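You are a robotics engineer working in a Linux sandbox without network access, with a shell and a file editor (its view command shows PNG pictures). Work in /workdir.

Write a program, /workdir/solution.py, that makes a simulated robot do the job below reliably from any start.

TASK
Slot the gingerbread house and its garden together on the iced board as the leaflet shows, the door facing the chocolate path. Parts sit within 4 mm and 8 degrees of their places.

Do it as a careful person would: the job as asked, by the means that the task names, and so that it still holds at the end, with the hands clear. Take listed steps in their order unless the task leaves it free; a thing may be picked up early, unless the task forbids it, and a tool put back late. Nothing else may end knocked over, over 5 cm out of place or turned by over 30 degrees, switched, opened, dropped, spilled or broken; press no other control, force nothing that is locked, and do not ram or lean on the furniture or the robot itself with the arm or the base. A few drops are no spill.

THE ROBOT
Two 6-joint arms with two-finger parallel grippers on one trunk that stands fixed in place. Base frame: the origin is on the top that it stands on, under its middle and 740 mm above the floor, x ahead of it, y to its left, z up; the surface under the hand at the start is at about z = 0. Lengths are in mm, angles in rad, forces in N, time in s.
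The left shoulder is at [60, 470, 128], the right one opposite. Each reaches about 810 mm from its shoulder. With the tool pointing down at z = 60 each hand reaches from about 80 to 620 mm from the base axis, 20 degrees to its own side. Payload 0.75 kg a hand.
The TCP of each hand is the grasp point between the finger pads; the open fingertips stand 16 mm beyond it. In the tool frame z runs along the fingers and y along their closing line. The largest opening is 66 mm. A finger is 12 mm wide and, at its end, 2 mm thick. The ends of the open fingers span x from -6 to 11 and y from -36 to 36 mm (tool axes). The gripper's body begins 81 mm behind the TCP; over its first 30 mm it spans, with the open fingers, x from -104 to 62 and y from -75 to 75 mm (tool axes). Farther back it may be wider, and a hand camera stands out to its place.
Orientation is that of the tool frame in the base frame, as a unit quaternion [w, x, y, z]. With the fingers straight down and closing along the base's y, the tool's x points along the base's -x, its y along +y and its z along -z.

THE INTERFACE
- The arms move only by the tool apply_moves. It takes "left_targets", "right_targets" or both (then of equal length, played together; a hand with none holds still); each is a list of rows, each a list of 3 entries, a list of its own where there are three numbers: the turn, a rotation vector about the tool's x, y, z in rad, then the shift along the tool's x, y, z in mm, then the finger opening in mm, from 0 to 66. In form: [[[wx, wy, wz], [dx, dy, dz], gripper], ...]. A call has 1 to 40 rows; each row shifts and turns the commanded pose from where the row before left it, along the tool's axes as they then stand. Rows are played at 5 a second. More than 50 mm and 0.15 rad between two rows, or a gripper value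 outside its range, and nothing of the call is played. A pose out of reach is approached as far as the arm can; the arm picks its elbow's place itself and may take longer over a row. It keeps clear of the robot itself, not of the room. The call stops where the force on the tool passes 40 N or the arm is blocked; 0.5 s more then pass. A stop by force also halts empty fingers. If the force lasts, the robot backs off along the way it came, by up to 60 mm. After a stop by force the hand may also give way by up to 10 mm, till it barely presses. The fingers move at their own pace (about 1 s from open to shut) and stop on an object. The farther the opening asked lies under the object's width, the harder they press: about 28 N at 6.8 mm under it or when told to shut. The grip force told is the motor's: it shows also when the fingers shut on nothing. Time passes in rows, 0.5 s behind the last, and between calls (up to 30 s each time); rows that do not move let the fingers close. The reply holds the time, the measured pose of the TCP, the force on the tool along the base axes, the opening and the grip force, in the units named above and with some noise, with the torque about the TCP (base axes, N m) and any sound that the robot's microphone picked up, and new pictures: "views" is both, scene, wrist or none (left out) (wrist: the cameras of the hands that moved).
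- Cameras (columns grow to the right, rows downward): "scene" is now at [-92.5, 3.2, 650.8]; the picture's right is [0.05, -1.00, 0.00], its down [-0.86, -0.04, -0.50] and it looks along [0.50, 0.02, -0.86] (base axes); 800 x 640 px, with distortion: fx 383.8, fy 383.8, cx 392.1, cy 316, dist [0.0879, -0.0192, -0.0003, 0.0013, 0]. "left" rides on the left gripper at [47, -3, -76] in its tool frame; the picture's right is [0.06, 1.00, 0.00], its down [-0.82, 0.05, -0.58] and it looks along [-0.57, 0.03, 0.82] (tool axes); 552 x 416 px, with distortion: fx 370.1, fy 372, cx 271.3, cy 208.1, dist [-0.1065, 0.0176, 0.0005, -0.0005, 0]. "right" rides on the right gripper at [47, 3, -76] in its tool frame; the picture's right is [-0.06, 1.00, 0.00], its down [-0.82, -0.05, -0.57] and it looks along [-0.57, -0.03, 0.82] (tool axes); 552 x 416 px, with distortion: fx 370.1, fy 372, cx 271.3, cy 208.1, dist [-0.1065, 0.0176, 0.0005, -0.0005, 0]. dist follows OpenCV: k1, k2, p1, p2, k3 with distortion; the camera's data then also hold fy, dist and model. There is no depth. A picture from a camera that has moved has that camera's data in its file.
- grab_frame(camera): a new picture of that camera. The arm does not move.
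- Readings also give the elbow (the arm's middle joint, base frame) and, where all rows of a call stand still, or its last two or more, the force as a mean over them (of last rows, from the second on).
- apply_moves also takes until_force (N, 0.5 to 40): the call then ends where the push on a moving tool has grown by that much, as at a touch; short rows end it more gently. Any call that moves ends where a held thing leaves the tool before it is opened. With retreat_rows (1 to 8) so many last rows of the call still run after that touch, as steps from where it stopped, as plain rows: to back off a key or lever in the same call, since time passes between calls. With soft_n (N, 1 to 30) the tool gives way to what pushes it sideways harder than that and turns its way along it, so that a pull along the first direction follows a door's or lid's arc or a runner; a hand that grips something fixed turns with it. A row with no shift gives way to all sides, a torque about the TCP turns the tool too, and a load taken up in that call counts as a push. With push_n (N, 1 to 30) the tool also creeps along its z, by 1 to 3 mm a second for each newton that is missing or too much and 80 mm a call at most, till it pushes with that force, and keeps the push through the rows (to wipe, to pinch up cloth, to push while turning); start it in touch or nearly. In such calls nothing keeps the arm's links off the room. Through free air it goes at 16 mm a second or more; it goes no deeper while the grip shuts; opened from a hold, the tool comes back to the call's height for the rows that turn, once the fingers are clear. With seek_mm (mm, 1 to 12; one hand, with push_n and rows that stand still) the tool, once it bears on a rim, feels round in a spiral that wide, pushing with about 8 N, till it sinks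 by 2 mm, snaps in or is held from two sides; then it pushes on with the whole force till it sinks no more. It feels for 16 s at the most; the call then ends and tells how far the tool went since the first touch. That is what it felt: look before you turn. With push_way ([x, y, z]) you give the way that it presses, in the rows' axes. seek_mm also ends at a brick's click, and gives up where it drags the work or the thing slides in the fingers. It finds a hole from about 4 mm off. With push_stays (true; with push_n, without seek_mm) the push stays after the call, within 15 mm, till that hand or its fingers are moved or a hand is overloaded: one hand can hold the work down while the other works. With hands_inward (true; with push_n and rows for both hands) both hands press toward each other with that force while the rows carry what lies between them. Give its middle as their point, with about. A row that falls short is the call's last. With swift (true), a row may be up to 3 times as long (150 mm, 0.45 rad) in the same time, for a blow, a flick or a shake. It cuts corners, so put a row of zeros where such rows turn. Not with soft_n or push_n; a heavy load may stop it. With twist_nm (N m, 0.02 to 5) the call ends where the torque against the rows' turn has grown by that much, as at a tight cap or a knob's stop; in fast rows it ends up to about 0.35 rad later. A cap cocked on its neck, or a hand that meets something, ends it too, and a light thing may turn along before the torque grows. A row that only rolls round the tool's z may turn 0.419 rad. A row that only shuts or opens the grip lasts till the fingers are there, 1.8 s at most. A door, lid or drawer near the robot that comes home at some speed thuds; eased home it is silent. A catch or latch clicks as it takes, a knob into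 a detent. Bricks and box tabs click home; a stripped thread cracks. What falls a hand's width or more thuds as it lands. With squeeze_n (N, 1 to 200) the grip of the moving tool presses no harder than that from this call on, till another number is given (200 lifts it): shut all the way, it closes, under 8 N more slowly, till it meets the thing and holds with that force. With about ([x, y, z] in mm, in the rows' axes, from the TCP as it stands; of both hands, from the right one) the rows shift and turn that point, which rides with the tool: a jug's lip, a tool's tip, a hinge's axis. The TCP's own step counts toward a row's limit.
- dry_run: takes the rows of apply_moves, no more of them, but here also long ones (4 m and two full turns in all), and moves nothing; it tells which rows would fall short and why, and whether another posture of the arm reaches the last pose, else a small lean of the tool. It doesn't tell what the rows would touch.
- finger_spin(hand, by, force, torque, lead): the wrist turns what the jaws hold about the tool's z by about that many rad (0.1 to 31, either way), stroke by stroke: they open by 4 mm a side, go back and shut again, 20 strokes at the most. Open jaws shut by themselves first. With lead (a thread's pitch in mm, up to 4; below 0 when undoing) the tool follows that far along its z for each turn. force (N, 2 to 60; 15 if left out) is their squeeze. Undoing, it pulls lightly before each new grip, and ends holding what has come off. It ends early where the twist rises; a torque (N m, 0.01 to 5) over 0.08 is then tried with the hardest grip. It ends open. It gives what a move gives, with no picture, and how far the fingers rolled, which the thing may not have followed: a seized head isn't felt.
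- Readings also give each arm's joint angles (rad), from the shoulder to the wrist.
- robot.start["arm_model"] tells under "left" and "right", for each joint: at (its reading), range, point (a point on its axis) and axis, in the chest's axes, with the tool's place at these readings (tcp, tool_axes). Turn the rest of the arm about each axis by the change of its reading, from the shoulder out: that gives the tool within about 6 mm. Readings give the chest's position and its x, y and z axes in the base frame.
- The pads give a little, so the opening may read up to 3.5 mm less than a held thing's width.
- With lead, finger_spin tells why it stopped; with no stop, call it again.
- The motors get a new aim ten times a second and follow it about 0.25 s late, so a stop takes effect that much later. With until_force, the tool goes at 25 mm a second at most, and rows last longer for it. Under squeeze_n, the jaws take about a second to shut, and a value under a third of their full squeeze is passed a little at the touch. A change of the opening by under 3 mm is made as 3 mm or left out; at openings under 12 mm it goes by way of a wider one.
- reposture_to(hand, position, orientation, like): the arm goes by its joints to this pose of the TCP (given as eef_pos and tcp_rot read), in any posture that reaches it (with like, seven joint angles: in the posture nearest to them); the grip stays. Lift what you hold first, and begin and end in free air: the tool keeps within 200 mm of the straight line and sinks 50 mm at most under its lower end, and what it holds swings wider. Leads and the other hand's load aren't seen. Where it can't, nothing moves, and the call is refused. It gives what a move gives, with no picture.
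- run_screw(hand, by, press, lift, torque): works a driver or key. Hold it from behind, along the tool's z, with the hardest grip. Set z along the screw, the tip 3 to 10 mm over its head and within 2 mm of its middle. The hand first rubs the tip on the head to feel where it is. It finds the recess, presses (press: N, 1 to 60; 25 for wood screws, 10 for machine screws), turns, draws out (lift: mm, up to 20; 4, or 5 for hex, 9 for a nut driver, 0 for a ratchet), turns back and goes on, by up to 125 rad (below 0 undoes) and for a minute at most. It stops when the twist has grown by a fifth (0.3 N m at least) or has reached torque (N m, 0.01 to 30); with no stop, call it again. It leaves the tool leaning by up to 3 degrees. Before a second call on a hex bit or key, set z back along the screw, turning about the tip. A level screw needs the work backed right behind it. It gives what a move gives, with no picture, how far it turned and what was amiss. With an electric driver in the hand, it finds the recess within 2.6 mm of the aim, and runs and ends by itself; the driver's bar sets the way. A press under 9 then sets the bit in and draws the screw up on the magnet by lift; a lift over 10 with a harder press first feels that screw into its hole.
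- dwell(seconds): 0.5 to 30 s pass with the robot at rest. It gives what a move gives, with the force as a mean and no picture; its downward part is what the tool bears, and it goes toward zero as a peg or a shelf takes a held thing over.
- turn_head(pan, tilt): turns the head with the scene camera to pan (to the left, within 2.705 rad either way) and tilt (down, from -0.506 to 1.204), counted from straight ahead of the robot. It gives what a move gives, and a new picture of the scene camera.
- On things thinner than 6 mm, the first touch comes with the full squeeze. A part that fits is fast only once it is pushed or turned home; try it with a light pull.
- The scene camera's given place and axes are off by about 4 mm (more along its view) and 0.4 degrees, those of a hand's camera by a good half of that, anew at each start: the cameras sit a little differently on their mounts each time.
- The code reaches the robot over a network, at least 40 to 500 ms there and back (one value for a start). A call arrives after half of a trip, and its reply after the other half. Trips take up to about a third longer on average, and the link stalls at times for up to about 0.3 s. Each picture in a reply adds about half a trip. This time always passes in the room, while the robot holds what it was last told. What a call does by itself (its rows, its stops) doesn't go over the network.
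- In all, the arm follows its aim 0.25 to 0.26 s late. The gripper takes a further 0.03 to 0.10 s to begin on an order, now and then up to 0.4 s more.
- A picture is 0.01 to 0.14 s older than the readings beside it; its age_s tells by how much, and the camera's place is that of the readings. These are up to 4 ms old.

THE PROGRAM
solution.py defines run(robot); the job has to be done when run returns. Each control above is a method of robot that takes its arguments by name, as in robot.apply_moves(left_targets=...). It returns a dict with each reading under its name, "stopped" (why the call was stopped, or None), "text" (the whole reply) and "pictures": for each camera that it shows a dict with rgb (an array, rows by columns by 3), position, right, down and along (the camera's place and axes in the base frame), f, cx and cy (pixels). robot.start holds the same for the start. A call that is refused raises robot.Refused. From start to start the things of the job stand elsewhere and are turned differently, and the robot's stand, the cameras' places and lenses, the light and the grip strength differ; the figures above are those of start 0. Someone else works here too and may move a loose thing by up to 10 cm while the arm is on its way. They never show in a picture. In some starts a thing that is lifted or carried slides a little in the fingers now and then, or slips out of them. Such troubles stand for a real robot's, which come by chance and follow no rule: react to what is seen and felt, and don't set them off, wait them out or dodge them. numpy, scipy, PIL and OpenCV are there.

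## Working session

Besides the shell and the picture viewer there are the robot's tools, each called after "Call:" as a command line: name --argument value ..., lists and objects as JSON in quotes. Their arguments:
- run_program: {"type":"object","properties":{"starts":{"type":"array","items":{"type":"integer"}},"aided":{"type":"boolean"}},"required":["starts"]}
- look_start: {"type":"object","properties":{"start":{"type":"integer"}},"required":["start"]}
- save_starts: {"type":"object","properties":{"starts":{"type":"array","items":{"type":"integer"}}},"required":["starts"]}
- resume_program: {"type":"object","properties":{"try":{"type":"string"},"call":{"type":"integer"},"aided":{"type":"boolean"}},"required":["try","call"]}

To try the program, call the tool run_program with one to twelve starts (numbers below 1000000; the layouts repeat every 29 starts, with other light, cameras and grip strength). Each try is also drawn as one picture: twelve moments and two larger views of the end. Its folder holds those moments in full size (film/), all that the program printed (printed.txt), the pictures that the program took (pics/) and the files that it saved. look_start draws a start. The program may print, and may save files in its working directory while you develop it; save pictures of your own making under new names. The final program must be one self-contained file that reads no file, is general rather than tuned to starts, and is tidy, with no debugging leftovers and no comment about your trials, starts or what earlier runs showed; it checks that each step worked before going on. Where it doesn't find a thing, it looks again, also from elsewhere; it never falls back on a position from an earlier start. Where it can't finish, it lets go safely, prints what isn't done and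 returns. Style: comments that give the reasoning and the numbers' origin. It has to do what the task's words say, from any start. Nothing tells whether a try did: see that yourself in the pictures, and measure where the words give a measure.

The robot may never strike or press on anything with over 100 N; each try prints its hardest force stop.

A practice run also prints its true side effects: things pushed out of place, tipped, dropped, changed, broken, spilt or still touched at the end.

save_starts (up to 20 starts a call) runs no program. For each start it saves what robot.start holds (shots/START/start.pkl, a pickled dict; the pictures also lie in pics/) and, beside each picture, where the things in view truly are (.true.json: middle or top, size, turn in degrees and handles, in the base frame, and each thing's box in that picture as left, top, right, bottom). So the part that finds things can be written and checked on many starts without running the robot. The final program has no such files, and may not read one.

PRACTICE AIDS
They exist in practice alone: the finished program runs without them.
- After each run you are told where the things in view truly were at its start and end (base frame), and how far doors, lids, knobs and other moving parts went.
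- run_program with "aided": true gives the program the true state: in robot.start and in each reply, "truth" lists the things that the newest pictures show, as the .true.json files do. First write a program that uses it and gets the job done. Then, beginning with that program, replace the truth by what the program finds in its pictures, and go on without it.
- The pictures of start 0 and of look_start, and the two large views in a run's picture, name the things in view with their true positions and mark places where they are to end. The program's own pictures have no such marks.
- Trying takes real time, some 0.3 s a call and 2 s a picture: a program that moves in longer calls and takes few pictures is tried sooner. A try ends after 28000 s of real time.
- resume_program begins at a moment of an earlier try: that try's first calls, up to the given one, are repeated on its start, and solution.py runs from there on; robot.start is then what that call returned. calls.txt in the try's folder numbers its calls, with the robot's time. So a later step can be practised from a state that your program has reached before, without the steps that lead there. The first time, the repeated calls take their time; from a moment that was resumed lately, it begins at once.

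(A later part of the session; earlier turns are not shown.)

```bash
cd /workdir; cat src/70_team.py; cat dev/suffix.py
```

```text
# --------------------------------------------------------------------------- looking and learning

PARK = {side: solve_joints(side, pose(np.diag([-1., 1, -1]), (300, y, 290))) for side, y in (("left", 390), ("right", -390))}
# Where the hands look for a part that the head does not see: behind and beside the board and the stands.
LOOKOUTS = np.array([(450, -200, 0), (300, -160, 0), (400, -380, 0), (470, 30, 0), (380, 220, 0), (430, 400, 0)])
# What calibration has to find for each arm, with its likely size: the joints' offsets
# (rad; the wrist's make up the task's 2 to 6 degrees) and the camera's seat (mm, rad).
ARM_ERRORS = np.array([0.02, 0.015, 0.015, 0.045, 0.045, 0.045, 2, 2, 2, 0.004, 0.004, 0.004])
BOARD_ERRORS = np.array([6, 6, 0.01, 1e-4, 1e-4, 0.03])


def camera_at(arm, motors, errors):
    return forward(arm.side, motors + errors[..., :6]) @ arm.mount @ twist(errors[..., 6:])


def drift(T, point):
    """The shift of point and the turn that the motion T makes."""
    return np.concatenate([apply(T, point) - point, turn_of(T)], -1)


def slab(height):
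    return [(Solid((TABLE[0] + 100, TABLE[2], 0), (TABLE[1], TABLE[3], height)), np.eye(4))]


class Team:
    """Both arms and the cameras, and what they have learnt about the room."""

    def __init__(self, robot):
        self.robot, self.room, self.random, self.arms = robot, Room(), np.random.default_rng(0), []
        self.arms += [Arm(robot, side, self.arms) for side in SHOULDER]
        self.unseen = []                    # stands in for things that are not found yet
        self.scene_seat = np.eye(4)

    def other(self, arm):
        return self.arms[arm is self.arms[0]]

    def obstacles(self, arm, *without):
        return solids_of(self.room.things(arm.load, *without)) + self.other(arm).solids() + self.unseen

    def go(self, arm, q, opening=None, insist=True):
        """Travels to these joint angles; the fingers are at the narrower of the two openings meanwhile.
        Where it has to insist, a third of the usual margin will do."""
        opening = arm.opening if opening is None else opening
        arm.set_opening(min(opening, arm.opening))
        if q is not PARK[arm.side]:
            self.make_way(arm, np.linspace(arm.q, q, 12))
        solids = self.obstacles(arm)
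        for share in (1, 0.6, 0.33) if insist else (1,):
            path = plan_path(arm.side, arm.q, q, lambda at: arm.clearance(at, solids), share * arm.margin, self.random)
            if path is not None:
                arm.travel(path)
                return arm.set_opening(opening)
        raise NoWay(f"the {arm.side} arm finds no clear way")

    def park(self, arm):
        if norm((arm.q - PARK[arm.side]) * LEVER) > 40 and not arm.load:
            self.go(arm, PARK[arm.side])

    def make_way(self, arm, q):
        """Parks the other arm if it is idle and near to any of these joint angles of this one."""
        other = self.other(arm)
        if (arm.clearance(q, other.solids()) < np.minimum(arm.clearance(q, []), 35)).any():
            self.park(other)

    def view(self, picture, T):
        return View(picture, T, [solid for arm in self.arms for solid in arm.solids()])

    def look(self, arm):
        picture = arm.rest(1, views="wrist")["pictures"][arm.side]
        return self.view(picture, arm.T @ arm.camera)

    def overview(self, pan=0.0, tilt=1.0):
        picture = self.arms[0].call(self.robot.turn_head, pan=pan, tilt=tilt)["pictures"]["scene"]
        return self.view(picture, camera_pose(picture) @ self.scene_seat)

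    def prospects(self, arm, subject, landmarks, distances, lowest, keep_clear=()):
        """The arm's viewpoints on the subject, and what each would tell."""
        solids = self.obstacles(arm) + list(keep_clear)
        options = viewpoints(arm, subject.middle(), solids, distances, lowest)
        if len(options) < 12:       # at the rim of its reach, it makes do with a farther look
            options = np.vstack([options, viewpoints(arm, subject.middle(), solids, np.add(distances[-1], (60, 130)), lowest)])
        others, body = self.room.things(), self.other(arm).solids()
        cameras = (Camera(arm.lens, T @ arm.camera, hand_solids(T, 66) + body) for T in forward(arm.side, options))
        return options, np.reshape([information(camera, subject, landmarks, others) for camera in cameras], (-1, 6, 6))

    def tour(self, arm, options, gains, known, regret):
        """Visits one viewpoint after another, always the one that leaves the least regret, and yields its picture.
        known is the information at hand, and gains what each viewpoint adds to it."""
        while len(options):
            best = np.argmin(regret(known + gains) + norm((options - arm.q) * LEVER) / 3000)
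            try:
                self.go(arm, options[best], arm.opening if arm.load else 66, insist=False)
                known = known + gains[best]
                yield self.look(arm)
            except NoWay:
                pass
            options, gains = np.delete(options, best, 0), np.delete(gains, best, 0)

    def observe(self, arm, subject, count, landmarks=(), views=(), keep_clear=(), distances=(150, 210), lowest=12):
        """Adds count close pictures of the subject to views; a turn weighs as much as the shift it makes 60 mm away."""
        options, gains = self.prospects(arm, subject, list(landmarks), distances, lowest, keep_clear)
        known = np.diag(np.repeat([4, 0.1], 3) ** -2) + sum(
            information(view, subject, list(landmarks), self.room.things()) for view in views)

        def regret(H):
            return np.sqrt(np.diagonal(np.linalg.inv(H), 0, 1, 2) @ np.repeat([1, 60 ** 2], 3))

        return list(views) + list(itertools.islice(self.tour(arm, options, gains, known, regret), count))

    def calibrate(self):
        """Each hand photographs the board in six postures, chosen to tell its errors apart. The board's
        place and both arms' errors are then those with which all these pictures agree."""
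        board, sightings = self.room.board, []
        middle, first_guess = board.middle(), board.T
        for arm in self.arms:
            options, gains = self.prospects(arm, board, [], (200, 330), 28)
            moved = camera_at(arm, options[:, None], np.diag(ARM_ERRORS)) @ inverse(camera_at(arm, options, np.zeros(12)))[:, None]
            slopes = drift(moved.reshape(-1, 4, 4), middle).reshape(-1, 12, 6)
            gains = 8 * slopes @ gains @ np.swapaxes(slopes, 1, 2)
            tour = self.tour(arm, options, gains, np.eye(12), lambda H: -np.linalg.slogdet(H)[1] / 3)
            for view in itertools.islice(tour, 11):
                seen = Thing("board", board.shape, board.T)
                astray = twist(self.random.normal(size=(20000, 6)) * np.repeat([10, 3 * DEG], 3))
                if hunt([view], seen, [], view.T @ astray @ inverse(view.T) @ board.T, 4, 2, np.inf, 4) > 0.5:
                    weight = np.linalg.cholesky(8 * information(view, seen, [], []))
                    sightings.append((arm, arm.motors, inverse(view.T) @ seen.T, weight))
                    self.adjust(sightings, first_guess)
                if sum(sighting[0] is arm for sighting in sightings) == 6:
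                    break
            else:
                raise Trouble(f"the {arm.side} hand's camera does not find the board")
            self.park(arm)
        for arm in self.arms:
            arm.margin = 14.0

    def adjust(self, sightings, first_guess):
        board, middle = self.room.board, self.room.board.middle()

        def unpack(x):
            errors = x * np.r_[ARM_ERRORS, ARM_ERRORS, BOARD_ERRORS]
            return dict(zip(self.arms, (errors[:12], errors[12:24]))), first_guess @ twist(errors[24:])

        def residuals(x):
            errors, T = unpack(x)
            return np.concatenate([x] + [drift(camera_at(arm, motors, errors[arm]) @ seen @ inverse(T), middle) @ weight
                                         for arm, motors, seen, weight in sightings])

        errors, board.T = unpack(least_squares(residuals, np.zeros(30), loss="soft_l1", f_scale=2).x)
        for arm in self.arms:
            arm.offset, arm.camera = errors[arm][:6], arm.mount @ twist(errors[arm][6:])

    def register(self, view, shifts=1.5, turns=0.4):
        """Corrects the camera's pose by the board, and tells if enough of that is in its picture."""
        board = self.room.board
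        seen, others = Thing("board", board.shape, board.T), self.room.things(board)
        if len(view.visible_marks(seen, others)) < 25:
            return False
        if locate([view], seen, others, Doubt(seen, view.T, shifts, turns)) < 0.35:
            raise Trouble("the board is not where it was")
        view.T = board.T @ inverse(seen.T) @ view.T
        return True

    def line_up(self, view, part):
        """Shifts a camera that may be some mm astray till it has the part where that is thought to be, if it sees it."""
        seen = Thing(part.name, part.shape, part.T)
        found = locate([view], seen, self.room.things(part), Doubt(seen, shift(part.middle()), 3, 0.7)) > FOUND
        view.T = shift(found * (part.middle() - seen.middle())) @ view.T
        return found

    def pinpoint(self, views, part, frame, shifts, turns):
        """Corrects the part's pose by the pictures; if they suit it poorly, it is sought farther off."""
        others, before, results = self.room.things(), part.T, []
        for widen in (1, 2.5):
            part.T = before
            doubt = Doubt(part, frame, np.multiply(shifts, widen), np.multiply(turns, widen))
            results.append((locate(views, part, others, doubt) - 0.02 * widen, part.T))
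            if results[0][0] > 0.6:
                break
        support, T = max(results, key=lambda result: result[0])
        part.T = T if support > FOUND else before
        return support > FOUND

    def begin(self):
        """Nothing but the leaflet is over 130 mm high, so the arms can get out of the picture once that is found."""
        for arm in self.arms:
            arm.rezero()
        picture = self.robot.start["pictures"]["scene"]
        self.room.find_fitting(self.view(picture, camera_pose(picture)), self.room.leaflet)
        self.unseen = slab(130)
        self.find_fittings()
        self.unseen = slab(90)
        self.calibrate()
        view = self.overview()
        told = view.T
        self.register(view, 4, 0.4)
        self.scene_seat = inverse(told) @ view.T

    def find_fittings(self):
        room = self.room
        for arm in self.arms:
            self.park(arm)
        for pan, tilt in ((0, 1.0), (0.4, 0.9), (-0.4, 0.9), (0, 0.7)):
            view = self.overview(pan, tilt)
            if all([room.find_fitting(view, thing) for thing in (room.board, room.leaflet, room.rack, room.tray)]):
                return view
        raise Trouble("the board, the leaflet, the rack or the tray is not to be seen")

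    def nearest_arm(self, point):
        """The arm to look at point with; the other one gets out of the picture."""
        arm = min(self.arms, key=lambda arm: norm(SHOULDER[arm.side] - point) + 400 * bool(arm.load))
        self.park(self.other(arm))
        return arm

    def misplaced(self, view):
        """The resting parts that this overview should show and does not. One that bears others is mostly in their shade."""
        room = self.room
        sights = [(part, *view.support(part, room.things())) for part in room.parts
                  if part.known and not part.holder() and not room.bears(part.place)]
        return [part for part, support, count in sights if count > 20 and support < 0.2]

    def survey(self):
        """Checks everything in an overview, and goes close to each patch that could be a missing part."""
        room, self.unseen = self.room, []
        views = [self.find_fittings()]
        while gone := self.misplaced(views[0]):
            for part in gone:
                room.lose(part)
        self.unseen, visited = slab(90), [np.zeros(3)]
        if room.tray in room.rough:
            # From afar a fence fits about as well one picket (14.4 mm) to the side.
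            tray = room.tray.T
            close = self.observe(self.nearest_arm(tray[:3, 3]), Part("fence", tray), 2, distances=(200, 260), lowest=28)
            spots = apply(tray, grid(np.arange(-20, 21, 2), np.arange(-8, 9, 2), [0]))
            if close and room.seek_fitting(close, room.tray, spots, turn_of(tray)[2] / DEG + np.arange(-3, 4)):
                room.rough.remove(room.tray)
        lookouts = list(LOOKOUTS)
        while not all(part.known for part in room.parts) and len(visited) < 16:
            spots = np.vstack([room.suspects(view) for view in views])
            spots = spots[norm(spots[:, None] - visited).min(1) > 25]
            if len(spots):
                visited.append(spots[0])
                views += self.identify(spots[0])
            elif lookouts:
                spot = lookouts.pop(0)
                views += self.observe(self.nearest_arm(spot), Part("roof panel", shift(spot)), 1, distances=(260, 330), lowest=60)
            else:
                break
        self.unseen = []

    def identify(self, spot):
        """Finds out which of the missing parts lies near spot, and returns the pictures taken for it."""
        room, arm = self.room, self.nearest_arm(spot)

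        def look_at(subject, count, views=()):
            views = self.observe(arm, subject, count, views=views, distances=(200, 240), lowest=28 if views else 44)
            for view in views[-count:]:
                fit([view], room.things(), room.things(), [camera_doubt(view)])
            return views

        views = look_at(Part("chimney", shift(spot - 15 * Z)), 2)
        missing = {part.name: part for part in room.parts if not part.known}.values()
        if views:
            room.refit(views, room.leaflet)
            score, part = max(((room.find_part(views, part, spot, 50), part) for part in missing), key=lambda s: s[0])
            if 0.35 < score < 0.7:
                views = look_at(part, 1, views)
                score = room.find_part(views, part, apply(part.T, part.kind.spot), 25)
            if score > 0.5:
                room.note(part)
        return views




# ---- development only
import pickle,time,glob,os,sys,traceback
np.set_printoptions(suppress=True,linewidth=220,precision=1)
CFG=dict(stop_after=None,troubles=4,skip=(),verbose=1)
#CFG
class D: n=0;t=0;t0=time.time();truth=None;depth=0;k=0;shots=[];calls=[]
def P(*a): print('%4d %4.0f %4.0fs'%(D.n,D.t,time.time()-D.t0),' '*D.depth,*a,flush=True)
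_call=Arm.call
def call(self,control,**k):
    r=_call(self,control,**k);D.n+=1;D.t=r['t'];D.last=r
    if r.get('truth') and r['pictures']: D.truth=r['truth']['things'] if isinstance(r['truth'],dict) else r['truth']
    D.calls.append((D.n,self.side,control.__name__,self.q.copy(),self.motors.copy(),self.aim.copy(),self.gap,r[self.side+'_ft_force'],self.squeeze))
    if self.load and self.squeeze>19 and not getattr(self,'hard',0): P('HARD',self.side,self.gap,self.squeeze)
    self.hard=self.squeeze>19
    if r['stopped'] or 'heard' in r['text'] or 'out of reach' in r['text']: P('!!',self.side,r['stopped'],[l for l in r['text'].split('\n') if 'heard' in l or 'reach' in l],r[self.side+'_ft_force'])
    return r
Arm.call=call
KEY={'wall':'side wall','man':'gingerbread man'}
def vs_truth(part):
    if not D.truth: return ''
    c=[t for t in D.truth if KEY.get(part.name,part.name) in t['name']]
    if not c: return 'no truth'
    t=min(c,key=lambda t:norm(t['centre']-part.middle()))
    return 'est-true %s tilt %.0f/%.0f yaw %.0f/%.0f'%(part.middle()-t['centre'],np.degrees(np.arccos(part.T[2,2])),t['tilt'],np.degrees(np.arctan2(part.T[1,0],part.T[0,0])),t['yaw'])
def draw(view,things,others):
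    im=view.rgb.copy()
    for t in things:
        m=view.visible_marks(t,others)
        if not len(m): continue
        uv,n,_=view.edges(m,t.T);off,cl=view.match(m,uv,n,2)
        for p,o,c in zip(uv,off,cl):
            cv2.circle(im,tuple(np.round(p*8).astype(int)),6,(0,255,0) if c>0 and abs(o)<.8 else (255,255,0) if c>0 else (255,0,255),-1,cv2.LINE_AA,3)
    return im
Room.all_places=property(lambda r:sorted(r.places,key=lambda p:[i for i,q in enumerate(itertools.chain(*leaflet_steps())) if q.name==p.name and np.allclose(q.T,p.T)]))
def state(b):
    r=b.room;fit_=[r.board,r.leaflet,r.rack,r.tray];pl=r.all_places;owners=[None]+fit_+b.arms
    return dict(t=D.t,n=D.n,fit=[(f.T,f in r.fittings) for f in fit_],seat=b.scene_seat,lens={a.side:dict(a.lens,rgb=a.lens['rgb'].shape) for a in b.arms},
        parts=[(p.local,[o is p.parent for o in owners].index(True),p.known,pl.index(p.place) if p.place else None) for p in r.parts],
        arms=[dict({k:getattr(a,k) for k in 'offset camera mount opening grip margin aim band q T gap squeeze motors'.split()},load=r.parts.index(a.load) if a.load else None) for a in b.arms],
        extra={k:v for k,v in b.__dict__.items() if isinstance(v,(int,float,bool,set))})
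def restore(b,s):
    r=b.room;fit_=[r.board,r.leaflet,r.rack,r.tray];pl=r.all_places;owners=[None]+fit_+b.arms
    for f,(T,k) in zip(fit_,s['fit']): f.T=T
    r.fittings=[f for f,(T,k) in zip(fit_,s['fit']) if k];b.scene_seat=s['seat'];r.put_in_order()
    for p,(l,o,k,i) in zip(r.parts,s['parts']):
        p.parent,p.local,p.known,p.place=owners[o],l,k,None if i is None else pl[i]
        if i is not None: pl[i].part=p
    for a,d in zip(b.arms,s['arms']):
        a.__dict__.update(d);a.load=None if d['load'] is None else r.parts[d['load']]
    pass
def keep(tag,views,things,**more):
    b=D.b;D.k+=1;name='dbg/%04d_%03d_%s'%(D.n,D.k,tag.replace(' ','_'))
    if not views: return
    ims=[draw(v,things,b.room.things()) for v in views];h=max(i.shape[0] for i in ims)
    cv2.imwrite(name+'.jpg',np.hstack([cv2.copyMakeBorder(i,0,h-i.shape[0],0,0,0) for i in ims])[...,::-1])
    pickle.dump(dict(state=state(b),views=[(v.raw,v.T,v.T0,v.qs) for v in views],truth=D.truth,**more),open(name+'.pkl','wb'))
_view=Team.view
def view(self,picture,T):
    v=_view(self,picture,T);v.T0=T;v.qs=[(a.side,a.q,a.gap) for a in self.arms]
    v.raw=dict(picture,rgb=cv2.imencode('.png',picture['rgb'])[1]);return v
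Team.view=view
def wrap(cls,name,before=None,after=None,indent=True):
    f=getattr(cls,name) if cls else globals()[name]
    def g(*a,**k):
        x=before(*a,**k) if before else None
        D.depth+=indent
        try: r=f(*a,**k)
        finally: D.depth-=indent
        if after: after(r,x,*a,**k)
        return r
    if cls: setattr(cls,name,g)
    else: globals()[name]=g
def dT(A,B,p):
    d=drift(A@inverse(B),p);return '%s %s'%(d[:3],d[3:]/DEG)
def sup(views,p): return ' '.join('%.2f/%d'%v.support(p,D.b.room.things()) for v in views)
def a_pin(r,x,b,views,part,*a):
    P('pin',part.name,r,'' if r and sys._getframe(2).f_code.co_name=='measure' else sup(views,part),'moved',dT(part.T,x,part.middle()),vs_truth(part));keep('pin_'+part.name,views,[part],before=x,part=b.room.parts.index(part),args=a)
wrap(Team,'pinpoint',lambda b,v,p,*a:p.T,a_pin)
def a_meas(r,x,b,views,part,place,*a):
    r and P('measured',sup(views,part),'board',sup(views,b.room.board),'off goal',dT(part.T,place.goal(b.room.board),apply(part.T,place.point)),'miss %.1f %.1f'%place.miss(part,b.room.board),'cams',*['%.1f'%norm(drift(v.T@inverse(v.T0),part.middle())[:3]) for v in views])
wrap(Builder,'measure',None,a_meas)
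def a_fp(r,x,room,views,part,near,*a):
    P('find',part.name,'%.2f'%r,part.middle(),vs_truth(part),'%.0fs'%(time.time()-x))
    if r>.35: keep('find_'+part.name,views,[part],near=near)
wrap(Room,'find_part',lambda *a:time.time(),a_fp)
wrap(Room,'find_fitting',None,lambda r,x,room,v,t:P('fitting',t.name,r,t.T[:2,3],'%.1f'%(turn_of(t.T)[2]/DEG),'%.2f/%d'%v.support(room.group(t)[0],room.group(t)[1])))
wrap(Room,'lose',lambda room,p:sys._getframe(2).f_code.co_name not in('note','pick') and P('LOSE',p.name),None,0)
def a_adj(r,x,b,s,g):
    if len(s)%6==0:
        res=np.array([drift(forward(a.side,m+a.offset)@a.camera@seen@inverse(b.room.board.T),b.room.board.middle()) for a,m,seen,w in s])
        P('calib',*[(1000*a.offset,drift(inverse(a.mount)@a.camera,0*X)*np.repeat([1,1000],3)) for a in b.arms],'res',res.std(0)*np.repeat([10,1000],3),b.room.board.T[:2,3])
wrap(Team,'adjust',None,a_adj)
wrap(Team,'identify',lambda b,s:P('identify at',s))
wrap(Room,'seek_fitting',None,lambda r,x,room,v,t,*a:len(v)>1 and (P('seek',t.name,r,t.T[:2,3],sup(v,room.group(t)[0])),keep('seek',v,[p for p in room.parts if p.parent is t])))
def g2s(g): return '%s w%.0f z%s b%d'%(apply(g['T'],PINCH).round(),g['width'],g['T'][:3,2],g['back'])
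wrap(None,'find_route',lambda *a:time.time(),lambda r,x,room,part,*a:P('route',part.name,r.side,'%.1f'%r.cost,g2s(r.grip) if r.side else '','' if r.target in (None,a[0]) else ('via',r.target.flat,(room.board.T@r.target.T)[:3,3]),'%.0fs'%(time.time()-x)))
wrap(Builder,'take',lambda b,a,p,g:P('TAKE',a.side,p.name,g2s(g)))
wrap(Builder,'insert',lambda b,a,p:P('INSERT',a.side,p.name,p.T[:3,3]))
wrap(Team,'misplaced',None,lambda r,x,b,v:(P('overview',*['%s %.2f/%d'%(p.name[:3],*s) for p in b.room.parts if p.known and not p.holder() for s in [v.support(p,b.room.things())] if s[1]>20 and s[0]<.4]),r and keep('over',[v],r)))
wrap(Builder,'inspect',lambda b:P('INSPECT'))
wrap(Arm,'grasp',lambda a,w:D.n,lambda r,x,a,w:P('GRASP',a.side,'w%.1f in %d: from %.1f to %.1f/%.0f'%(w,D.n-x,[c[6] for c in D.calls if c[1]==a.side][-3],a.gap,a.squeeze)))
wrap(Builder,'recover',lambda b:P('RECOVER'))
wrap(Arm,'slide',lambda a,g,p,w,*r:(D.n,a.miss(g,p)@w),lambda r,x,a,g,p,w,*_:(CFG['verbose'] or r>1.5) and P('slide',a.side,'%.0f in %d, short %.1f, aside %.1f'%(x[1],D.n-x[0],r,norm(np.cross(a.miss(g,p),w))),'f',D.last[a.side+'_ft_force']))
wrap(Arm,'settle',lambda *a:D.n,lambda r,x,a,g,p,w:CFG['verbose'] and P('settle',a.side,D.n-x,a.miss(g,p),'%.1f'%(norm(turn_of(inverse(a.T)@g))/DEG)))
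wrap(Arm,'travel',lambda *a,**k:D.t,lambda r,x,a,path,**k:(k or CFG['verbose']>1) and P('travel',a.side,len(path),a.T[:3,3],'err',a.miss(forward(a.side,path[-1]),0*X),'%.0fs'%(D.t-x),[l for l in D.last['text'].split('\n') if not l.startswith(('left_','right_','t:','chest','head'))] if k else ''))
wrap(Arm,'set_opening',lambda a,o:(a.opening,a.gap,a.squeeze),lambda r,x,a,o:(x[0]==0 and o) and P('shut' if o==0 else 'open',a.side,'from %.1f/%.0f to %.1f/%.0f'%(*x[1:],a.gap,a.squeeze)))
wrap(Descent,'corner_first',lambda w,a,t:P('corner first %.1f'%t))
wrap(Arm,'rezero',lambda a:a.aim,lambda r,x,a:a.aim is x and P('!! rezero refused'))
class Stop(Exception): pass
_play=Arm.play;D.dropped=0;D.picks={}
wrap(Room,'pick',lambda r,p,a:(setattr(D,'origin',p.middle()),D.picks.update({p.name:D.picks.get(p.name,0)+1})),None,0)
def play(self,aims,**k):
    d=CFG.get('drop')
    if d and not D.dropped and self.load and len(aims)>4 and (self.load.name,D.picks[self.load.name])==d[D.seed%len(d)]:
        mid=apply(forward(self.side,np.array(aims)+self.offset)@self.load.local,self.load.shape.middle())
        far=np.flatnonzero(norm(mid-D.origin)>45+D.seed%31)
        if len(far):
            D.dropped=1;i=max(far[0],1);_play(self,aims[:i]);self.opening=self.grip['width']+5
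            P('DROP',self.load.name,mid[i]-D.origin);_play(self,aims[i:i+2]+aims[i+1:i+2],squeeze_n=200);self.move_fingers(self.opening)
            self.opening=0.;D.victim=self.load;self.move_fingers(0)
            raise Trouble('dropped on purpose')
    return _play(self,aims,**k)
Arm.play=play
def b_adv(b,*a,**k):
    pickle.dump(state(b),open('state_%04d.pkl'%D.n,'wb'))
    if D.dropped and (CFG.get('look') or D.victim.place and D.victim.place.name==D.victim.name and not CFG.get('go_on')): raise Stop
    if CFG['stop_after'] is not None and sum(p.place is not None for p in b.room.parts)>=CFG['stop_after']: raise Stop
wrap(Builder,'carry',b_adv,None,0)
wrap(Builder,'lay_down',lambda b,a:P('LAY DOWN',a.side))
for _n in 'find_shove','find_sweep': wrap(None,_n,lambda *a:time.time(),lambda r,x,room,p,_n=_n:P('DRAG',_n,p.middle(),r.side and (r.side,'%.0f'%r.merit,apply(r.tool,FINGER_TIP.mean(0)),r.tool[:3,2],r.move),'%.0fs'%(time.time()-x)))
wrap(Builder,'find_in_hand',lambda b,a:a.load.T,lambda r,x,b,a:P('in hand',r,dT(a.load.T,x,a.T[:3,3])))
_print=print;D.troubles=0
def print(*a,**k):
    _print(*a,**k)
    if a and str(a[0]).startswith('Trying again'):
        D.troubles+=1
        if D.troubles>=CFG['troubles']: raise Stop

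def run(robot):
    os.makedirs('dbg',exist_ok=True)
    if robot.start['t']>0:
        for f in sorted(glob.glob('/workdir/runs/*/state_*.pkl'))[::-1]:
            s=pickle.load(open(f,'rb'))
            if abs(s['t']-robot.start['t'])<.01 and norm(s['arms'][0]['motors']-read_joints(robot.start,'left'))<.01: break
        else: print('no state');return
        robot.start['pictures']={k:dict(v,rgb=np.zeros(v['rgb'],np.uint8)) for k,v in s['lens'].items()}
    b=D.b=Builder(robot);D.seed=CFG.get('seed',0)+int(10*sum(robot.start['left_eef_pos'])+10*sum(robot.start['right_eef_pos'][:2]))
    if robot.start['t']>0:
        print('restored',f);restore(b,s);D.n=s['n'];_s=b.survey
        b.begin=lambda:None
        def once(): b.survey=_s
        b.survey=once
    _f=b.fill
    def fill(p):
        if CFG['skip']=='all': raise Stop
        return p.name in CFG['skip'] or _f(p)
    b.fill=fill
    try: b.build();b.withdraw()
    except Stop: pass
    except Exception: print('\n'.join(l for l in traceback.format_exc().split('\n') if '~' not in l and 'in g' not in l and 'r=f' not in l))
    for pl in itertools.chain(*b.room.steps): print('END',pl.name,pl.part and '%.1f %.1f'%pl.miss(pl.part,b.room.board),end='; ')
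    try:
        for pan in (0,): b.overview(pan)
        t=next(t for t in D.truth if 'iced' in t['name']);B=level(*t['centre'][:2],0,t['yaw']);print('\nTRUE',end=' ')
        for pl in itertools.chain(*b.room.steps):
            m=apply(B@pl.T,KINDS[pl.name].shape.middle());c=[t['centre']-m for t in D.truth if KEY.get(pl.name,pl.name) in t['name']]
            e=min(c,key=norm) if c else None;print(pl.name[:4],'?' if e is None else '%.1f'%norm(e) if norm(e)<2 else B[:3,:3].T@e,end='; ')
    except Exception as e: print(repr(e))
    print();P('finished');pickle.dump(D.calls,open('calls.pkl','wb'));print('\n'*3000)
```

```bash
cd /workdir; cat src/50_arm.py; sed -n 1,400p src/30_vision.py
```

```text
# --------------------------------------------------------------------------- moving

SQUEEZE = 7.9       # N; under 8 N the fingers close slowly, and the small biscuits crack at a little over 20
LEVER = np.array([450., 450, 350, 150, 200, 80])        # about how far each joint moves the hand, in mm per rad
BAND_SPREAD = np.array([6, 14, 10, 6, 8, 6]) / 1000     # how much the dead band varies with posture and load


def extent(side, a, b):
    """How far the tool shifts and turns from joint angles a to b, at its fastest rate."""
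    T = forward(side, np.linspace(a, b, 9))
    steps = inverse(T[:-1]) @ T[1:]
    return 8 * norm(steps[:, :3, 3]).max(), max(8 * norm(turn_of(steps)).max(), np.abs(b - a).max())


def dead_band(q):
    """By how much a joint's aim has to lead it before it gives way, backward and forward. This is
    friction as the readings show it, lopsided by the weight that shoulder and elbow carry."""
    reach = UPPER_ARM[0] * np.cos(q[1]) + UPPER_ARM[2] * np.sin(q[1]) + FOREARM * np.sin(q[1] + q[2])
    return np.array([[-3.2, -0.095 * reach, -12.5, -3, -4, -3], [3.2, -3, 0.5, 3, 4.3, 2.5]]) / 1000


class Arm:
    """One arm. Its true joint angles q are the motors' plus offsets that calibration finds."""

    def __init__(self, robot, side, both):
        self.robot, self.side, self.both = robot, side, both
        self.lens = robot.start["pictures"][side]
        self.camera = self.mount = inverse(read_tool(robot.start, side)) @ camera_pose(self.lens)
        self.offset, self.opening = np.zeros(6), 66.0
        self.load = self.grip = None
        self.margin = 35.0      # till it is calibrated, the hand may be 25 mm from where it is read
        self.read(robot.start)
        self.aim, self.band = self.motors, dead_band(self.q)

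    def read(self, reply):
        self.motors = read_joints(reply, self.side)
        self.gap, self.squeeze = reply[self.side + "_finger_gap"], reply[self.side + "_finger_force"]
        self.upthrust = reply[self.side + "_ft_force"][2]
        self.q = self.motors + self.offset
        self.T = forward(self.side, self.q)

    def solids(self):
        return arm_solids(self.side, self.q, self.gap + 5 * bool(self.load))       # the fingers' roots spread under load

    def clearance(self, q, solids):
        cargo = None if self.load is None else apply(self.load.local, self.load.shape.skin)
        return clearance(self.side, q, self.gap + 2 if self.load else self.opening, solids, cargo)

    def held_by(self):
        """The grip as it has turned out, in an array of one."""
        grips = np.array([self.grip])
        grips["T"], grips["cost"] = inverse(self.load.local), 0
        return grips

    def call(self, control, **arguments):
        try:
            reply = control(**arguments)
        except self.robot.Refused as refusal:
            raise Trouble(f"a move was refused: {refusal}") from refusal
        for arm in self.both:
            arm.read(reply)
        return reply

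    def rezero(self):
        """Rows count from the commanded pose, which no reading tells and which drifts by a millimetre
        every few hundred rows. This sets it anew, to where the joints rest; if refused, it stays as it is."""
        aim = self.motors + dead_band(self.q).mean(0)
        T = forward(self.side, aim)
        x, y, z, w = Rotation.from_matrix(T[:3, :3]).as_quat()
        with contextlib.suppress(Trouble):
            self.call(self.robot.reposture_to, hand=self.side, position=T[:3, 3].tolist(), orientation=[w, x, y, z],
                      like=np.insert(aim * JOINT_SIGN[self.side], 2, 0).tolist())
            self.aim, self.band = aim, dead_band(self.q)

    def play(self, aims, **options):
        """Commands these motor angles, one in each row."""
        for chunk in np.array_split(aims, 1 + (len(aims) - 1) // 40):
            T = forward(self.side, np.vstack([self.aim, chunk]))
            rows = [[turn_of(step).round(8).tolist(), step[:3, 3].round(6).tolist(), self.opening]
                    for step in inverse(T[:-1]) @ T[1:]]
            reply = self.call(self.robot.apply_moves, **{self.side + "_targets": rows}, **options)
            self.aim = chunk[-1]
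            if reply["stopped"] or "out of reach" in reply["text"]:
                self.aim = self.motors
                self.rezero()
                raise Trouble(f"the {self.side} arm stopped: {reply['stopped'] or 'out of reach'}")
        return reply

    def rest(self, rows, **options):
        """Aims at the middle of the dead band, where the joints do not creep."""
        return self.play([self.motors + self.band.mean(0)] * rows, **options)

    def move_fingers(self, opening, squeeze=SQUEEZE):
        self.opening = float(opening)
        self.play([self.aim], squeeze_n=squeeze)
        self.call(self.robot.dwell, seconds=1)

    def set_opening(self, opening):
        if abs(opening - self.opening) > 0.1:
            self.rest(1)
            self.move_fingers(opening)

    def grasp(self, width):
        """Under 12 mm the fingers close in steps of some 3 mm till they press hard enough, and on biscuit one step
        too many doubles the force. So they first stop about 1.5 mm short of the part, with the limit on the squeeze
        lifted, since they hunt under it. That succeeds about every other time. From there the last step gives
        11 to 16 N, so far over the squeeze that no further one follows."""
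        wide = min(self.opening, width + 8)
        self.rest(1)
        for attempt in range(16 * (width < 12)):
            if attempt:
                self.move_fingers(wide)
            self.move_fingers(width + 3.5)
            if self.squeeze > 5 and self.gap > width + 4.5:
                raise Trouble("there is something thicker between the fingers")
            self.move_fingers(width + 1.3, 200)
            if 1.15 < self.gap - width < 1.85:
                break
            if attempt == 15:
                raise Trouble("the fingers do not stop where they are told")
        self.move_fingers(0)

    def travel(self, path, **options):
        """Follows straight lines in joint space, at up to 150 mm/s, easing into each corner."""
        aims = []
        for a, b in zip(path, path[1:]):
            distance, turn = extent(self.side, a, b)
            count = int(max(distance / 30, turn / 0.12)) + 3
            pace = np.minimum(np.minimum(np.arange(count) + 1, count - np.arange(count)), 3)
            forward_share = np.clip(0.5 + (b - a) / 0.04, 0, 1)
            for q in a + np.outer(np.cumsum(pace) / pace.sum(), b - a):
                back, ahead = dead_band(q)
                aims.append(q - self.offset + back + (ahead - back) * forward_share)
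        self.play(aims + aims[-1:], **options)
        self.band = dead_band(self.q)

    def miss(self, goal, point):
        return apply(goal, point) - apply(self.T, point)

    def askew(self, goal):
        return norm(turn_of(inverse(self.T) @ goal)) / DEG

    def nudge(self, goal, point, way, play):
        """One small step toward a tool pose. The robot ignores turns under about 0.6 degrees, so while the
        tool is within play degrees, the three big joints alone keep point (tool axes) on its line along way."""
        step = solve_joints(self.side, goal) - self.q
        J = jacobian(self.side, self.q)
        J[:3] += np.cross(J[3:].T, self.T[:3, :3] @ point).T
        if self.askew(goal) < play:
            miss = self.miss(goal, point)
            onward = (miss @ way) * way
            step = np.linalg.solve(J, np.r_[onward, 0, 0, 0])
            step[:3] += np.linalg.solve(J[:3, :3], miss - onward)
        step /= max(np.abs(step).max() / 0.07, norm(J[:3] @ step) / 15, 1)
        moving, side = np.abs(step) * (norm(J[:3].T) + 60) > 0.3, ((step > 0).astype(int), np.arange(6))
        self.play([self.motors + step * moving + np.where(moving, self.band[side], self.band.mean(0))])
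        # The lead that is left over hints at the right one for the next step that way.
        self.band[side] += 0.4 * moving * (self.aim - self.motors - self.band[side])
        self.band = np.clip(self.band, dead_band(self.q) - BAND_SPREAD, dead_band(self.q) + BAND_SPREAD)

    def settle(self, goal, point, way):
        """Brings point near to its goal, above all across way, the direction in which it will go on."""
        if norm(self.miss(goal, point)) > 10 or self.askew(goal) > 3:
            self.travel([self.q, solve_joints(self.side, goal)])
        self.rezero()
        for _ in range(6):
            miss = self.miss(goal, point)
            if norm(np.cross(miss, way)) < 1.5 and abs(miss @ way) < 3 and self.askew(goal) < 1.2:
                break
            self.nudge(goal, point, way, 0.7)

    def slide(self, goal, point, way, pace, entry=np.inf):
        """Goes along way to goal in steps of pace mm, keeping point on its line, and tells how far short it ended.
        Something has to find its way in entry mm before the goal, so it waits there till it is lined up.
        It gives up after three steps in vain, and sooner where it bears down: 4 N of the reading are
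        friction, a part slips into its slot at under 10, and a roof panel cracks at about 20."""
        stalls = strain = waits = 0
        for _ in range(int(2 * abs(self.miss(goal, point) @ way) / pace) + 20):
            miss = self.miss(goal, point)
            left = miss @ way
            if left < 0.6 or stalls == 3 or strain > 4:
                break
            step = min(left, max(left / 3, 2.0), 2.0 if stalls else pace)
            if left > entry and left - step < entry + 2.5:
                lined_up = norm(np.cross(miss, way)) < 0.6 + 0.08 * waits and self.askew(goal) < 1 + 0.1 * waits
                step = min(left, 4.5) if lined_up and left < entry + 4.5 else left - entry - 2.5
                waits += 1
            self.nudge(shift((step - left) * way) @ goal, point, way, 0.7 if left > entry else 1.5)
            made = left - self.miss(goal, point) @ way
            stalls = (stalls + 1) * (made < 0.3 * step and (step >= 2 or left < entry))
            strain = (strain + self.upthrust - 10) * (self.upthrust > 10 and way[2] < -0.5 and made < 0.6 * step)
        if stalls or strain:
            self.band = dead_band(self.q)
        return self.miss(goal, point) @ way


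# --------------------------------------------------------------------------- seeing

class Thing:
    """A shape at a pose. It rides along with its parent: the board, a stand or a hand."""

    def __init__(self, name, shape, T=np.eye(4), parent=None):
        self.name, self.shape, self.parent = name, shape, parent
        self.T = T

    @property
    def T(self):
        return self.local if self.parent is None else self.parent.T @ self.local

    @T.setter
    def T(self, T):
        self.local = T if self.parent is None else inverse(self.parent.T) @ T

    def ride(self, parent):
        T, self.parent = self.T, parent
        self.T = T

    def carriers(self):
        return [self] + (self.parent.carriers() if isinstance(self.parent, Thing) else [])

    def solids(self, T=None):
        T = self.T if T is None else T
        return [(solid, T @ frame) for solid, frame in self.shape.solids]

    def middle(self):
        return apply(self.T, self.shape.middle())


def solids_of(things):
    return [solid for thing in things for solid in thing.solids()]


def hidden(points, eye, solids, margin):
    result = np.zeros(len(points), bool)
    if not len(points):
        return result
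    # All sight lines lie in a tube round the middle one; solids outside it are skipped.
    middle = points.mean(0)
    tube, way, length = norm(points - middle).max() + margin, unit(middle - eye), norm(middle - eye)
    for solid, T in solids:
        centre = T[:3, :3] @ solid.middle + T[:3, 3] - eye
        aside = centre - way * min(max(centre @ way, 0), length)
        if aside @ aside < (tube + solid.radius) ** 2:
            result |= solid.hides((points - T[:3, 3]) @ T[:3, :3], (eye - T[:3, 3]) @ T[:3, :3], margin)
    return result


def camera_pose(picture):
    return pose(axes_from(picture["along"], picture["right"]), picture["position"])


class Camera:
    """A pinhole camera at the pose T, and the robot's solids as they then stand."""

    def __init__(self, picture, T, robot_solids):
        self.T, self.size = T, np.array(picture["rgb"].shape[1::-1])
        self.focal, self.centre = np.array([picture["f"], picture["fy"]]), np.array([picture["cx"], picture["cy"]])
        self.robot = [(solid, inverse(T) @ frame) for solid, frame in robot_solids]

    def pixels(self, points):
        """Of points in the camera's own axes."""
        return points[..., :2] / np.maximum(points[..., 2:], 1) * self.focal + self.centre

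    def sees(self, points, solids, border=6):
        local = apply(inverse(self.T), points)
        uv = self.pixels(local)
        seen = (local[:, 2] > 30) & (uv > border).all(1) & (uv < self.size - border).all(1)
        seen[seen] = ~hidden(local[seen], np.zeros(3), self.robot, 1.5)
        seen[seen] = ~hidden(points[seen], self.T[:3, 3], solids, 0.5)
        return seen

    def visible_marks(self, thing, others):
        """Those of the thing's marks that should show, in its own axes."""
        marks, eye = thing.shape.marks, apply(inverse(thing.T), self.T[:3, 3])
        rays = unit(eye - marks["point"])
        keep = ((marks["face"] * rays).sum(1) >= marks["least"]) & ((marks["back"] * rays).sum(1) <= 0)
        keep &= np.abs((marks["along"] * rays).sum(1)) < 0.95
        # Start each sight line clear of the surface that the mark lies on.
        starts = marks["point"] + rays * (2 + 2 * marks["radius"][:, None])
        keep[keep] = ~hidden(starts[keep], eye, thing.shape.solids, -0.6)
        solids = solids_of(other for other in others if other is not thing)
        keep[keep] = self.sees(apply(thing.T, starts[keep]), solids)
        # Biscuit in front of biscuit has no outline.
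        brown = keep & (marks["colour"] == BROWN)
        beside = marks["point"][brown] + 1.5 * unit(np.cross(marks["along"], rays)[brown])
        biscuit = [(solid, T) for solid, T in solids + thing.solids() if solid.colour == BROWN]
        keep[brown] = ~hidden(apply(thing.T, beside + 150 * unit(beside - eye)), self.T[:3, 3], biscuit, 0)
        return marks[keep]

    def edges(self, marks, T):
        """For marks on a thing at T: their pixels, a stride outward across each edge, and strides per mm of shift.
        A stride is a pixel, or more from close by, since the shapes are true to about 0.3 mm only."""
        local = inverse(self.T) @ T
        points = apply(local, marks["point"])
        uv, scale = self.pixels(points), self.focal / points[:, 2:]
        way = unit(self.pixels(points + 0.1 * marks["along"] @ local[:3, :3].T) - uv)
        normal, stride = way[:, ::-1] * (-1, 1), np.hypot(1, 0.3 * scale[:, :1])
        gain = normal * scale / stride
        gain = np.column_stack([gain, -(gain * points[:, :2]).sum(1) / points[:, 2]])
        return uv + normal * marks["radius"][:, None] * scale, normal * stride, gain @ self.T[:3, :3].T


class View(Camera):
    """A picture, freed of its distortion."""

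    def __init__(self, picture, T, robot_solids):
        super().__init__(picture, T, robot_solids)
        K = np.array([[self.focal[0], 0, self.centre[0]], [0, self.focal[1], self.centre[1]], [0, 0, 1]])
        maps = cv2.initUndistortRectifyMap(K, np.array(picture["dist"], float), None, K, tuple(self.size), cv2.CV_32FC1)
        self.rgb = cv2.remap(picture["rgb"], *maps, cv2.INTER_CUBIC, borderMode=cv2.BORDER_REPLICATE)
        r, g, b = cv2.split(cv2.GaussianBlur(self.rgb.astype(np.float32), (0, 0), 0.6))
        top, low = np.maximum(np.maximum(r, g), b) + 12, np.minimum(np.minimum(r, g), b) + 12
        # For each colour, a linear mix that falls at its edge, which places that edge without bias,
        # and a cue that does not depend on exposure and falls by about 1 there, which vouches for it.
        strength, light = 1 - low / top, np.log(b + 12)
        redness = cv2.morphologyEx((r + b - 2 * g) / top, cv2.MORPH_CLOSE,      # a white swirl on red counts as red
                                   cv2.getStructuringElement(cv2.MORPH_ELLIPSE, (7, 7)))
        self.mixes = cv2.merge([0.3 * r - b, b, 0.5 * r - g, g - r, b])
        self.cues = cv2.merge([np.clip(strength, 0.3, 0.7) / 0.3, light / 0.5, np.clip(redness, 0.2, 0.6) / 0.25,
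                               np.clip((g - r) / top, -0.15, 0.2) / 0.25, light / 0.3])
        # Where each colour may be claimed: a stick only where the picture is pale and not dark.
        self.claim = np.ones_like(self.cues)
        self.claim[..., EITHER] = np.clip((0.3 - strength) / 0.1, 0, 1) * (top > 75)

    def discounting(self, things):
        """This view for seeking something else: the colours of these things are spoken for."""
        other = copy.copy(self)
        other.claim = self.claim.copy()
        for thing, (colour, taken) in itertools.product(things, ((BROWN, [BROWN, WHITE]), (RED, [RED, BROWN]))):
            points = apply(inverse(self.T) @ thing.T, thing.shape.marks["point"][thing.shape.marks["colour"] == colour])
            if len(points) and points[:, 2].min() > 30:
                hull, mask = cv2.convexHull(np.int32(self.pixels(points))), np.zeros(self.size[::-1], np.uint8)
                cv2.fillConvexPoly(mask, hull, 1)
                cv2.polylines(mask, [hull], True, 1, int(6 * self.focal[0] / points[:, 2].mean()) + 1)
                for channel in taken:
                    other.claim[mask > 0, channel] = 0
        return other

    def patches(self, colours):
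        """Where the picture is plainly one of these (brown or red) and not spoken for."""
        return np.uint8(np.any([self.cues[..., c] * self.claim[..., c] > {BROWN: 1.8, RED: 1.25}[c] for c in colours], 0))

    def near_patch(self, points, colour, distance):
        local = apply(inverse(self.T), points)
        u, v = np.clip(self.pixels(local), 0, self.size - 1).astype(int).T
        gaps = cv2.distanceTransform(1 - self.patches([colour]), cv2.DIST_L2, 3)
        return gaps[v, u] * np.abs(local[:, 2]) / self.focal[0] < distance

    def match(self, marks, uv, stride, span):
        """Each mark's best edge within span strides: how far off it is, and how clear (0 to 1)."""
        run = np.arange(-span - 2, span + 3)
        spots = (uv[:, None] + run[:, None] * stride[:, None]).astype(np.float32)
        rows = np.arange(len(uv))
        mix, cue = (cv2.remap(image, spots, None, cv2.INTER_LINEAR, borderMode=cv2.BORDER_REPLICATE)
                    [rows, :, marks["colour"]] for image in (self.mixes, self.cues))
        either = marks["colour"] == EITHER
        fall = mix[:, :-2] - mix[:, 2:]
        clear = np.maximum(cue[:, :-4], cue[:, 1:-3]) - np.minimum(cue[:, 3:-1], cue[:, 4:])
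        fall[either], clear[either] = np.abs(fall[either]), np.abs(cue[either, :-4] - cue[either, 4:])
        before, here, after, clear = fall[:, :-2], fall[:, 1:-1], fall[:, 2:], np.clip(clear, 0, 1)
        clear = clear * ((here >= before) & (here > after) & (here > 5) & (clear > 0.25))
        best = (clear * np.exp(-(run[2:-2] / (span + 1)) ** 2)).argmax(1)
        before, here, after = before[rows, best], here[rows, best], after[rows, best]
        return run[2:-2][best] + 0.5 * (before - after) / np.minimum(before - 2 * here + after, -1e-6), clear[rows, best]

    def support(self, thing, others):
        """The share of the thing's visible marks that lie on a fitting edge, and how many are visible."""
        marks = self.visible_marks(thing, others)
        if not len(marks):
            return 0.0, 0
        offset, clear = self.match(marks, *self.edges(marks, thing.T)[:2], 2)
        return float(np.mean(np.minimum(2 * clear, 1) * np.exp(-(offset / 1.5) ** 2))), len(marks)

    def contrast(self, marks, poses, reach):
        """For each pose, how well the colours reach mm to either side of the marks' edges agree with them."""
        local = (inverse(self.T) @ poses).astype(np.float32)
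        R, eye = local[:, :3, :3], inverse(local)[:, :3, 3].astype(np.float32)
        point, along, face, back = (marks[field].T.astype(np.float32) for field in ("point", "along", "face", "back"))
        shows = ((eye @ face - (face * point).sum(0) >= marks["least"] * norm(eye)[:, None])
                 & (eye @ back <= (back * point).sum(0)))
        shows &= (marks["radius"] == 0) | (2.6 * marks["radius"] > reach)      # fine piping only misleads a coarse search
        x, y, z = np.moveaxis(R @ point + local[:, :3, 3:], 1, 0)
        dx, dy, dz = np.moveaxis(R @ along, 1, 0)
        scale = np.float32(self.focal[0]) / np.maximum(z, 30)
        nx, ny = y * dz - z * dy, z * dx - x * dz
        length = np.hypot(nx, ny) + np.float32(1e-6)
        nx, ny = nx / length, ny / length
        radius = marks["radius"].astype(np.float32)
        cells = []
        for aside in (np.where(radius > 0, 0, -reach).astype(np.float32), radius + reach):
            u = np.clip((x + aside * nx) * scale + np.float32(self.centre[0] + 0.5), 0, self.size[0] - 1)
            v = np.clip((y + aside * ny) * scale + np.float32(self.centre[1] + 0.5), 0, self.size[1] - 1)
            cells.append((v.astype(int) * self.size[0] + u.astype(int)) * 5 + marks["colour"])
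        fall = self.cues.take(cells[0]) - self.cues.take(cells[1])
        fall = np.clip(np.where(marks["colour"] == EITHER, np.abs(fall), fall), -0.3, 1) * self.claim.take(cells[0])
        return (fall * shows).sum(1) / (shows.sum(1) + 3)


class Doubt:
    """How far a thing or a camera may be from where it is thought to be: standard deviations of
    shifts (mm) along and turns (degrees) about the axes of frame."""

    def __init__(self, subject, frame, shifts, turns):
        # Rounding errors in the frame would treble with each fit.
        self.subject, self.frame = subject, pose(rot(turn_of(frame)), frame[:3, 3])
        self.sigma = np.r_[np.broadcast_to(shifts, 3), np.broadcast_to(turns, 3) * DEG]

    def slopes(self, camera, thing, points, gain):
        """Strides by which these marks move for each of the six steps."""
        sense = -1 if self.subject is camera else self.subject in thing.carriers()
        R = self.frame[:3, :3]
        return sense * np.hstack([gain @ R, np.cross(points - self.frame[:3, 3], gain) @ R])


def fit(views, things, others, doubts, begun=0.0):
    """Moves the doubted things and cameras till the things' marks lie on the pictures' edges:
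    Gauss-Newton with a narrowing search, in which edges that are far off count for little.
    begun are the steps already made. It tells the sum of all steps' squares, in standard deviations."""
    sigma = np.concatenate([doubt.sigma for doubt in doubts])
    total = np.zeros(len(sigma)) + begun
    for stage, span in enumerate((6, 4, 3, 2, 2)):
        if stage % 3 == 0:
            seen = [(view, thing, view.visible_marks(thing, others)) for view in views for thing in things]
        slopes, offsets, clears = [np.zeros((0, len(sigma)))], [[]], [[]]
        for view, thing, marks in seen:
            if len(marks):
                uv, stride, gain = view.edges(marks, thing.T)
                offset, clear = view.match(marks, uv, stride, span)
                points = apply(thing.T, marks["point"])
                slopes.append(np.hstack([doubt.slopes(view, thing, points, gain) for doubt in doubts]))
                offsets.append(offset * (clear > 0))
                clears.append(clear)
        J, offset, clear = np.vstack(slopes), np.concatenate(offsets), np.concatenate(clears)
        step = np.zeros(len(sigma))
        for _ in range(6):
            weight = clear / (1 + ((offset - J @ step) / (0.45 * span)) ** 2) ** 2 / (0.5 * span) ** 2
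            step = np.linalg.solve(J.T * weight @ J + np.diag(sigma ** -2), J.T @ (weight * offset) - total / sigma ** 2)
        total += step
        for doubt, part in zip(doubts, step.reshape(-1, 6)):
            doubt.subject.T = doubt.frame @ twist(part) @ inverse(doubt.frame) @ doubt.subject.T
    return ((total / sigma) ** 2).sum()


def ranked(views, marks, poses, reach, count, penalty=0.0):
    """The indices of the poses that suit the pictures best; marks holds one set for each view."""
    chunks = np.array_split(poses, 1 + len(poses) * max(map(len, marks)) // 200000)
    scores = np.mean([np.concatenate([view.contrast(own, chunk, np.float32(reach)) for chunk in chunks])
                      for view, own in zip(views, marks)], 0)
    return np.argsort(penalty - scores)[:count]


def unlike(poses, shape, distance, count):
    """The indices of the first poses that differ from all earlier ones by more than distance."""
    points = apply(poses, shape.skin[::1 + len(shape.skin) // 12])
    left, chosen = np.arange(len(poses)), []
    while len(left) and len(chosen) < count:
        chosen.append(left[0])
        left = left[norm(points[left] - points[left[0]]).mean(1) > distance]
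    return chosen


def joint_support(views, thing, others):
    shares, counts = np.transpose([view.support(thing, others) for view in views])
    return shares @ counts / (counts.sum() + 5)


def locate(views, thing, others, doubt):
    """Finds the thing within the doubt about it and tells its support. Repeating patterns would trap
    a plain fit, so a narrowing swarm of random poses goes first, and the best few are fitted."""
    start, frame, random = thing.T, doubt.frame, np.random.default_rng(1)
    marks = [random.permutation(view.visible_marks(thing, others))[:160] for view in views]
    if sum(map(len, marks)) < 8:
        return 0.0
    steps, reach = np.zeros((1, 6)), min(max(doubt.sigma[:3].max(), 1.5), 3.0)
    for scale, share in ((1.3, 1), (0.5, 0.8), (0.25, 0.5)):
        steps = np.vstack([steps, random.choice(steps, 1500) + scale * doubt.sigma * random.normal(size=(1500, 6))])
        poses = frame @ twist(steps) @ inverse(frame) @ start
        order = ranked(views, marks, poses, max(share * reach, 1.0), 200, 0.004 * ((steps / doubt.sigma) ** 2).sum(1))
        steps = steps[order[unlike(poses[order], thing.shape, scale * reach, 20)]]
    results = []
    for step in np.vstack([steps[:3], np.zeros(6)]):
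        thing.T = frame @ twist(step) @ inverse(frame) @ start
        strain = fit(views, [thing], others, [doubt], step)
        results.append((joint_support(views, thing, others), strain, thing.T))
    support, _, thing.T = max(results, key=lambda result: result[0] - 0.003 * result[1])
    return support


def overlap(shape, poses, things):
    """How deep the shape, at each of these poses, would stick in the things or in the table."""
    points = apply(poses, shape.skin[::1 + len(shape.skin) // 60])
    depth = -points[..., 2].min(-1)
    for solid, T in solids_of(things):
        depth = np.maximum(depth, -solid.distance(apply(inverse(T), points)).min(-1))
    return depth


def hunt(views, thing, others, poses, shifts, turns, give, tries=8):
    """Finds the thing near one of very many poses, which more and more marks thin out. It may not stick
    deeper than give in what else is known. It tells how well both edges and colours suit it, from 0 to 1."""
    marks = np.random.default_rng(0).permutation(thing.shape.marks)
    for used, count in ((80, 5000), (500, 1000)):
        poses = poses[ranked(views, [marks[:used]] * len(views), poses, 3, count)] if len(poses) else poses
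    poses = poses[overlap(thing.shape, poses, others) < give]
    results = [(0.0, thing.T)]
    for thing.T in poses[unlike(poses, thing.shape, 8, tries)]:
        support = locate(views, thing, others, Doubt(thing, shift(thing.middle()), shifts, turns))
        colours = np.mean([view.contrast(view.visible_marks(thing, others), thing.T[None], np.float32(2))
                           for view in views])
        results.append((np.sqrt(support * max(colours, 0)), thing.T))
    score, thing.T = max(results, key=lambda result: result[0])
    return score


def camera_doubt(camera):
    """What is left after calibration: the arm's play and sag."""
    return Doubt(camera, camera.T, 1.0, 0.3)


def information(camera, subject, landmarks, others):
    """What a picture would tell of the subject's pose, when the landmarks have to fix the camera's own."""
    doubts = [Doubt(subject, shift(subject.middle()), 1, 1), camera_doubt(camera)]
    H = np.diag(np.r_[np.zeros(6), doubts[1].sigma ** -2])
    for thing in [subject] + landmarks:
        marks = camera.visible_marks(thing, others)
        if len(marks):
            points, gain = apply(thing.T, marks["point"]), camera.edges(marks, thing.T)[2]
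            J = np.hstack([doubt.slopes(camera, thing, points, gain) for doubt in doubts])
            H += J.T @ J / 3.0 ** 2         # neighbouring marks err alike, so each counts as 3 strides
    return H[:6, :6] - H[:6, 6:] @ np.linalg.solve(H[6:, 6:], H[6:, :6])
```

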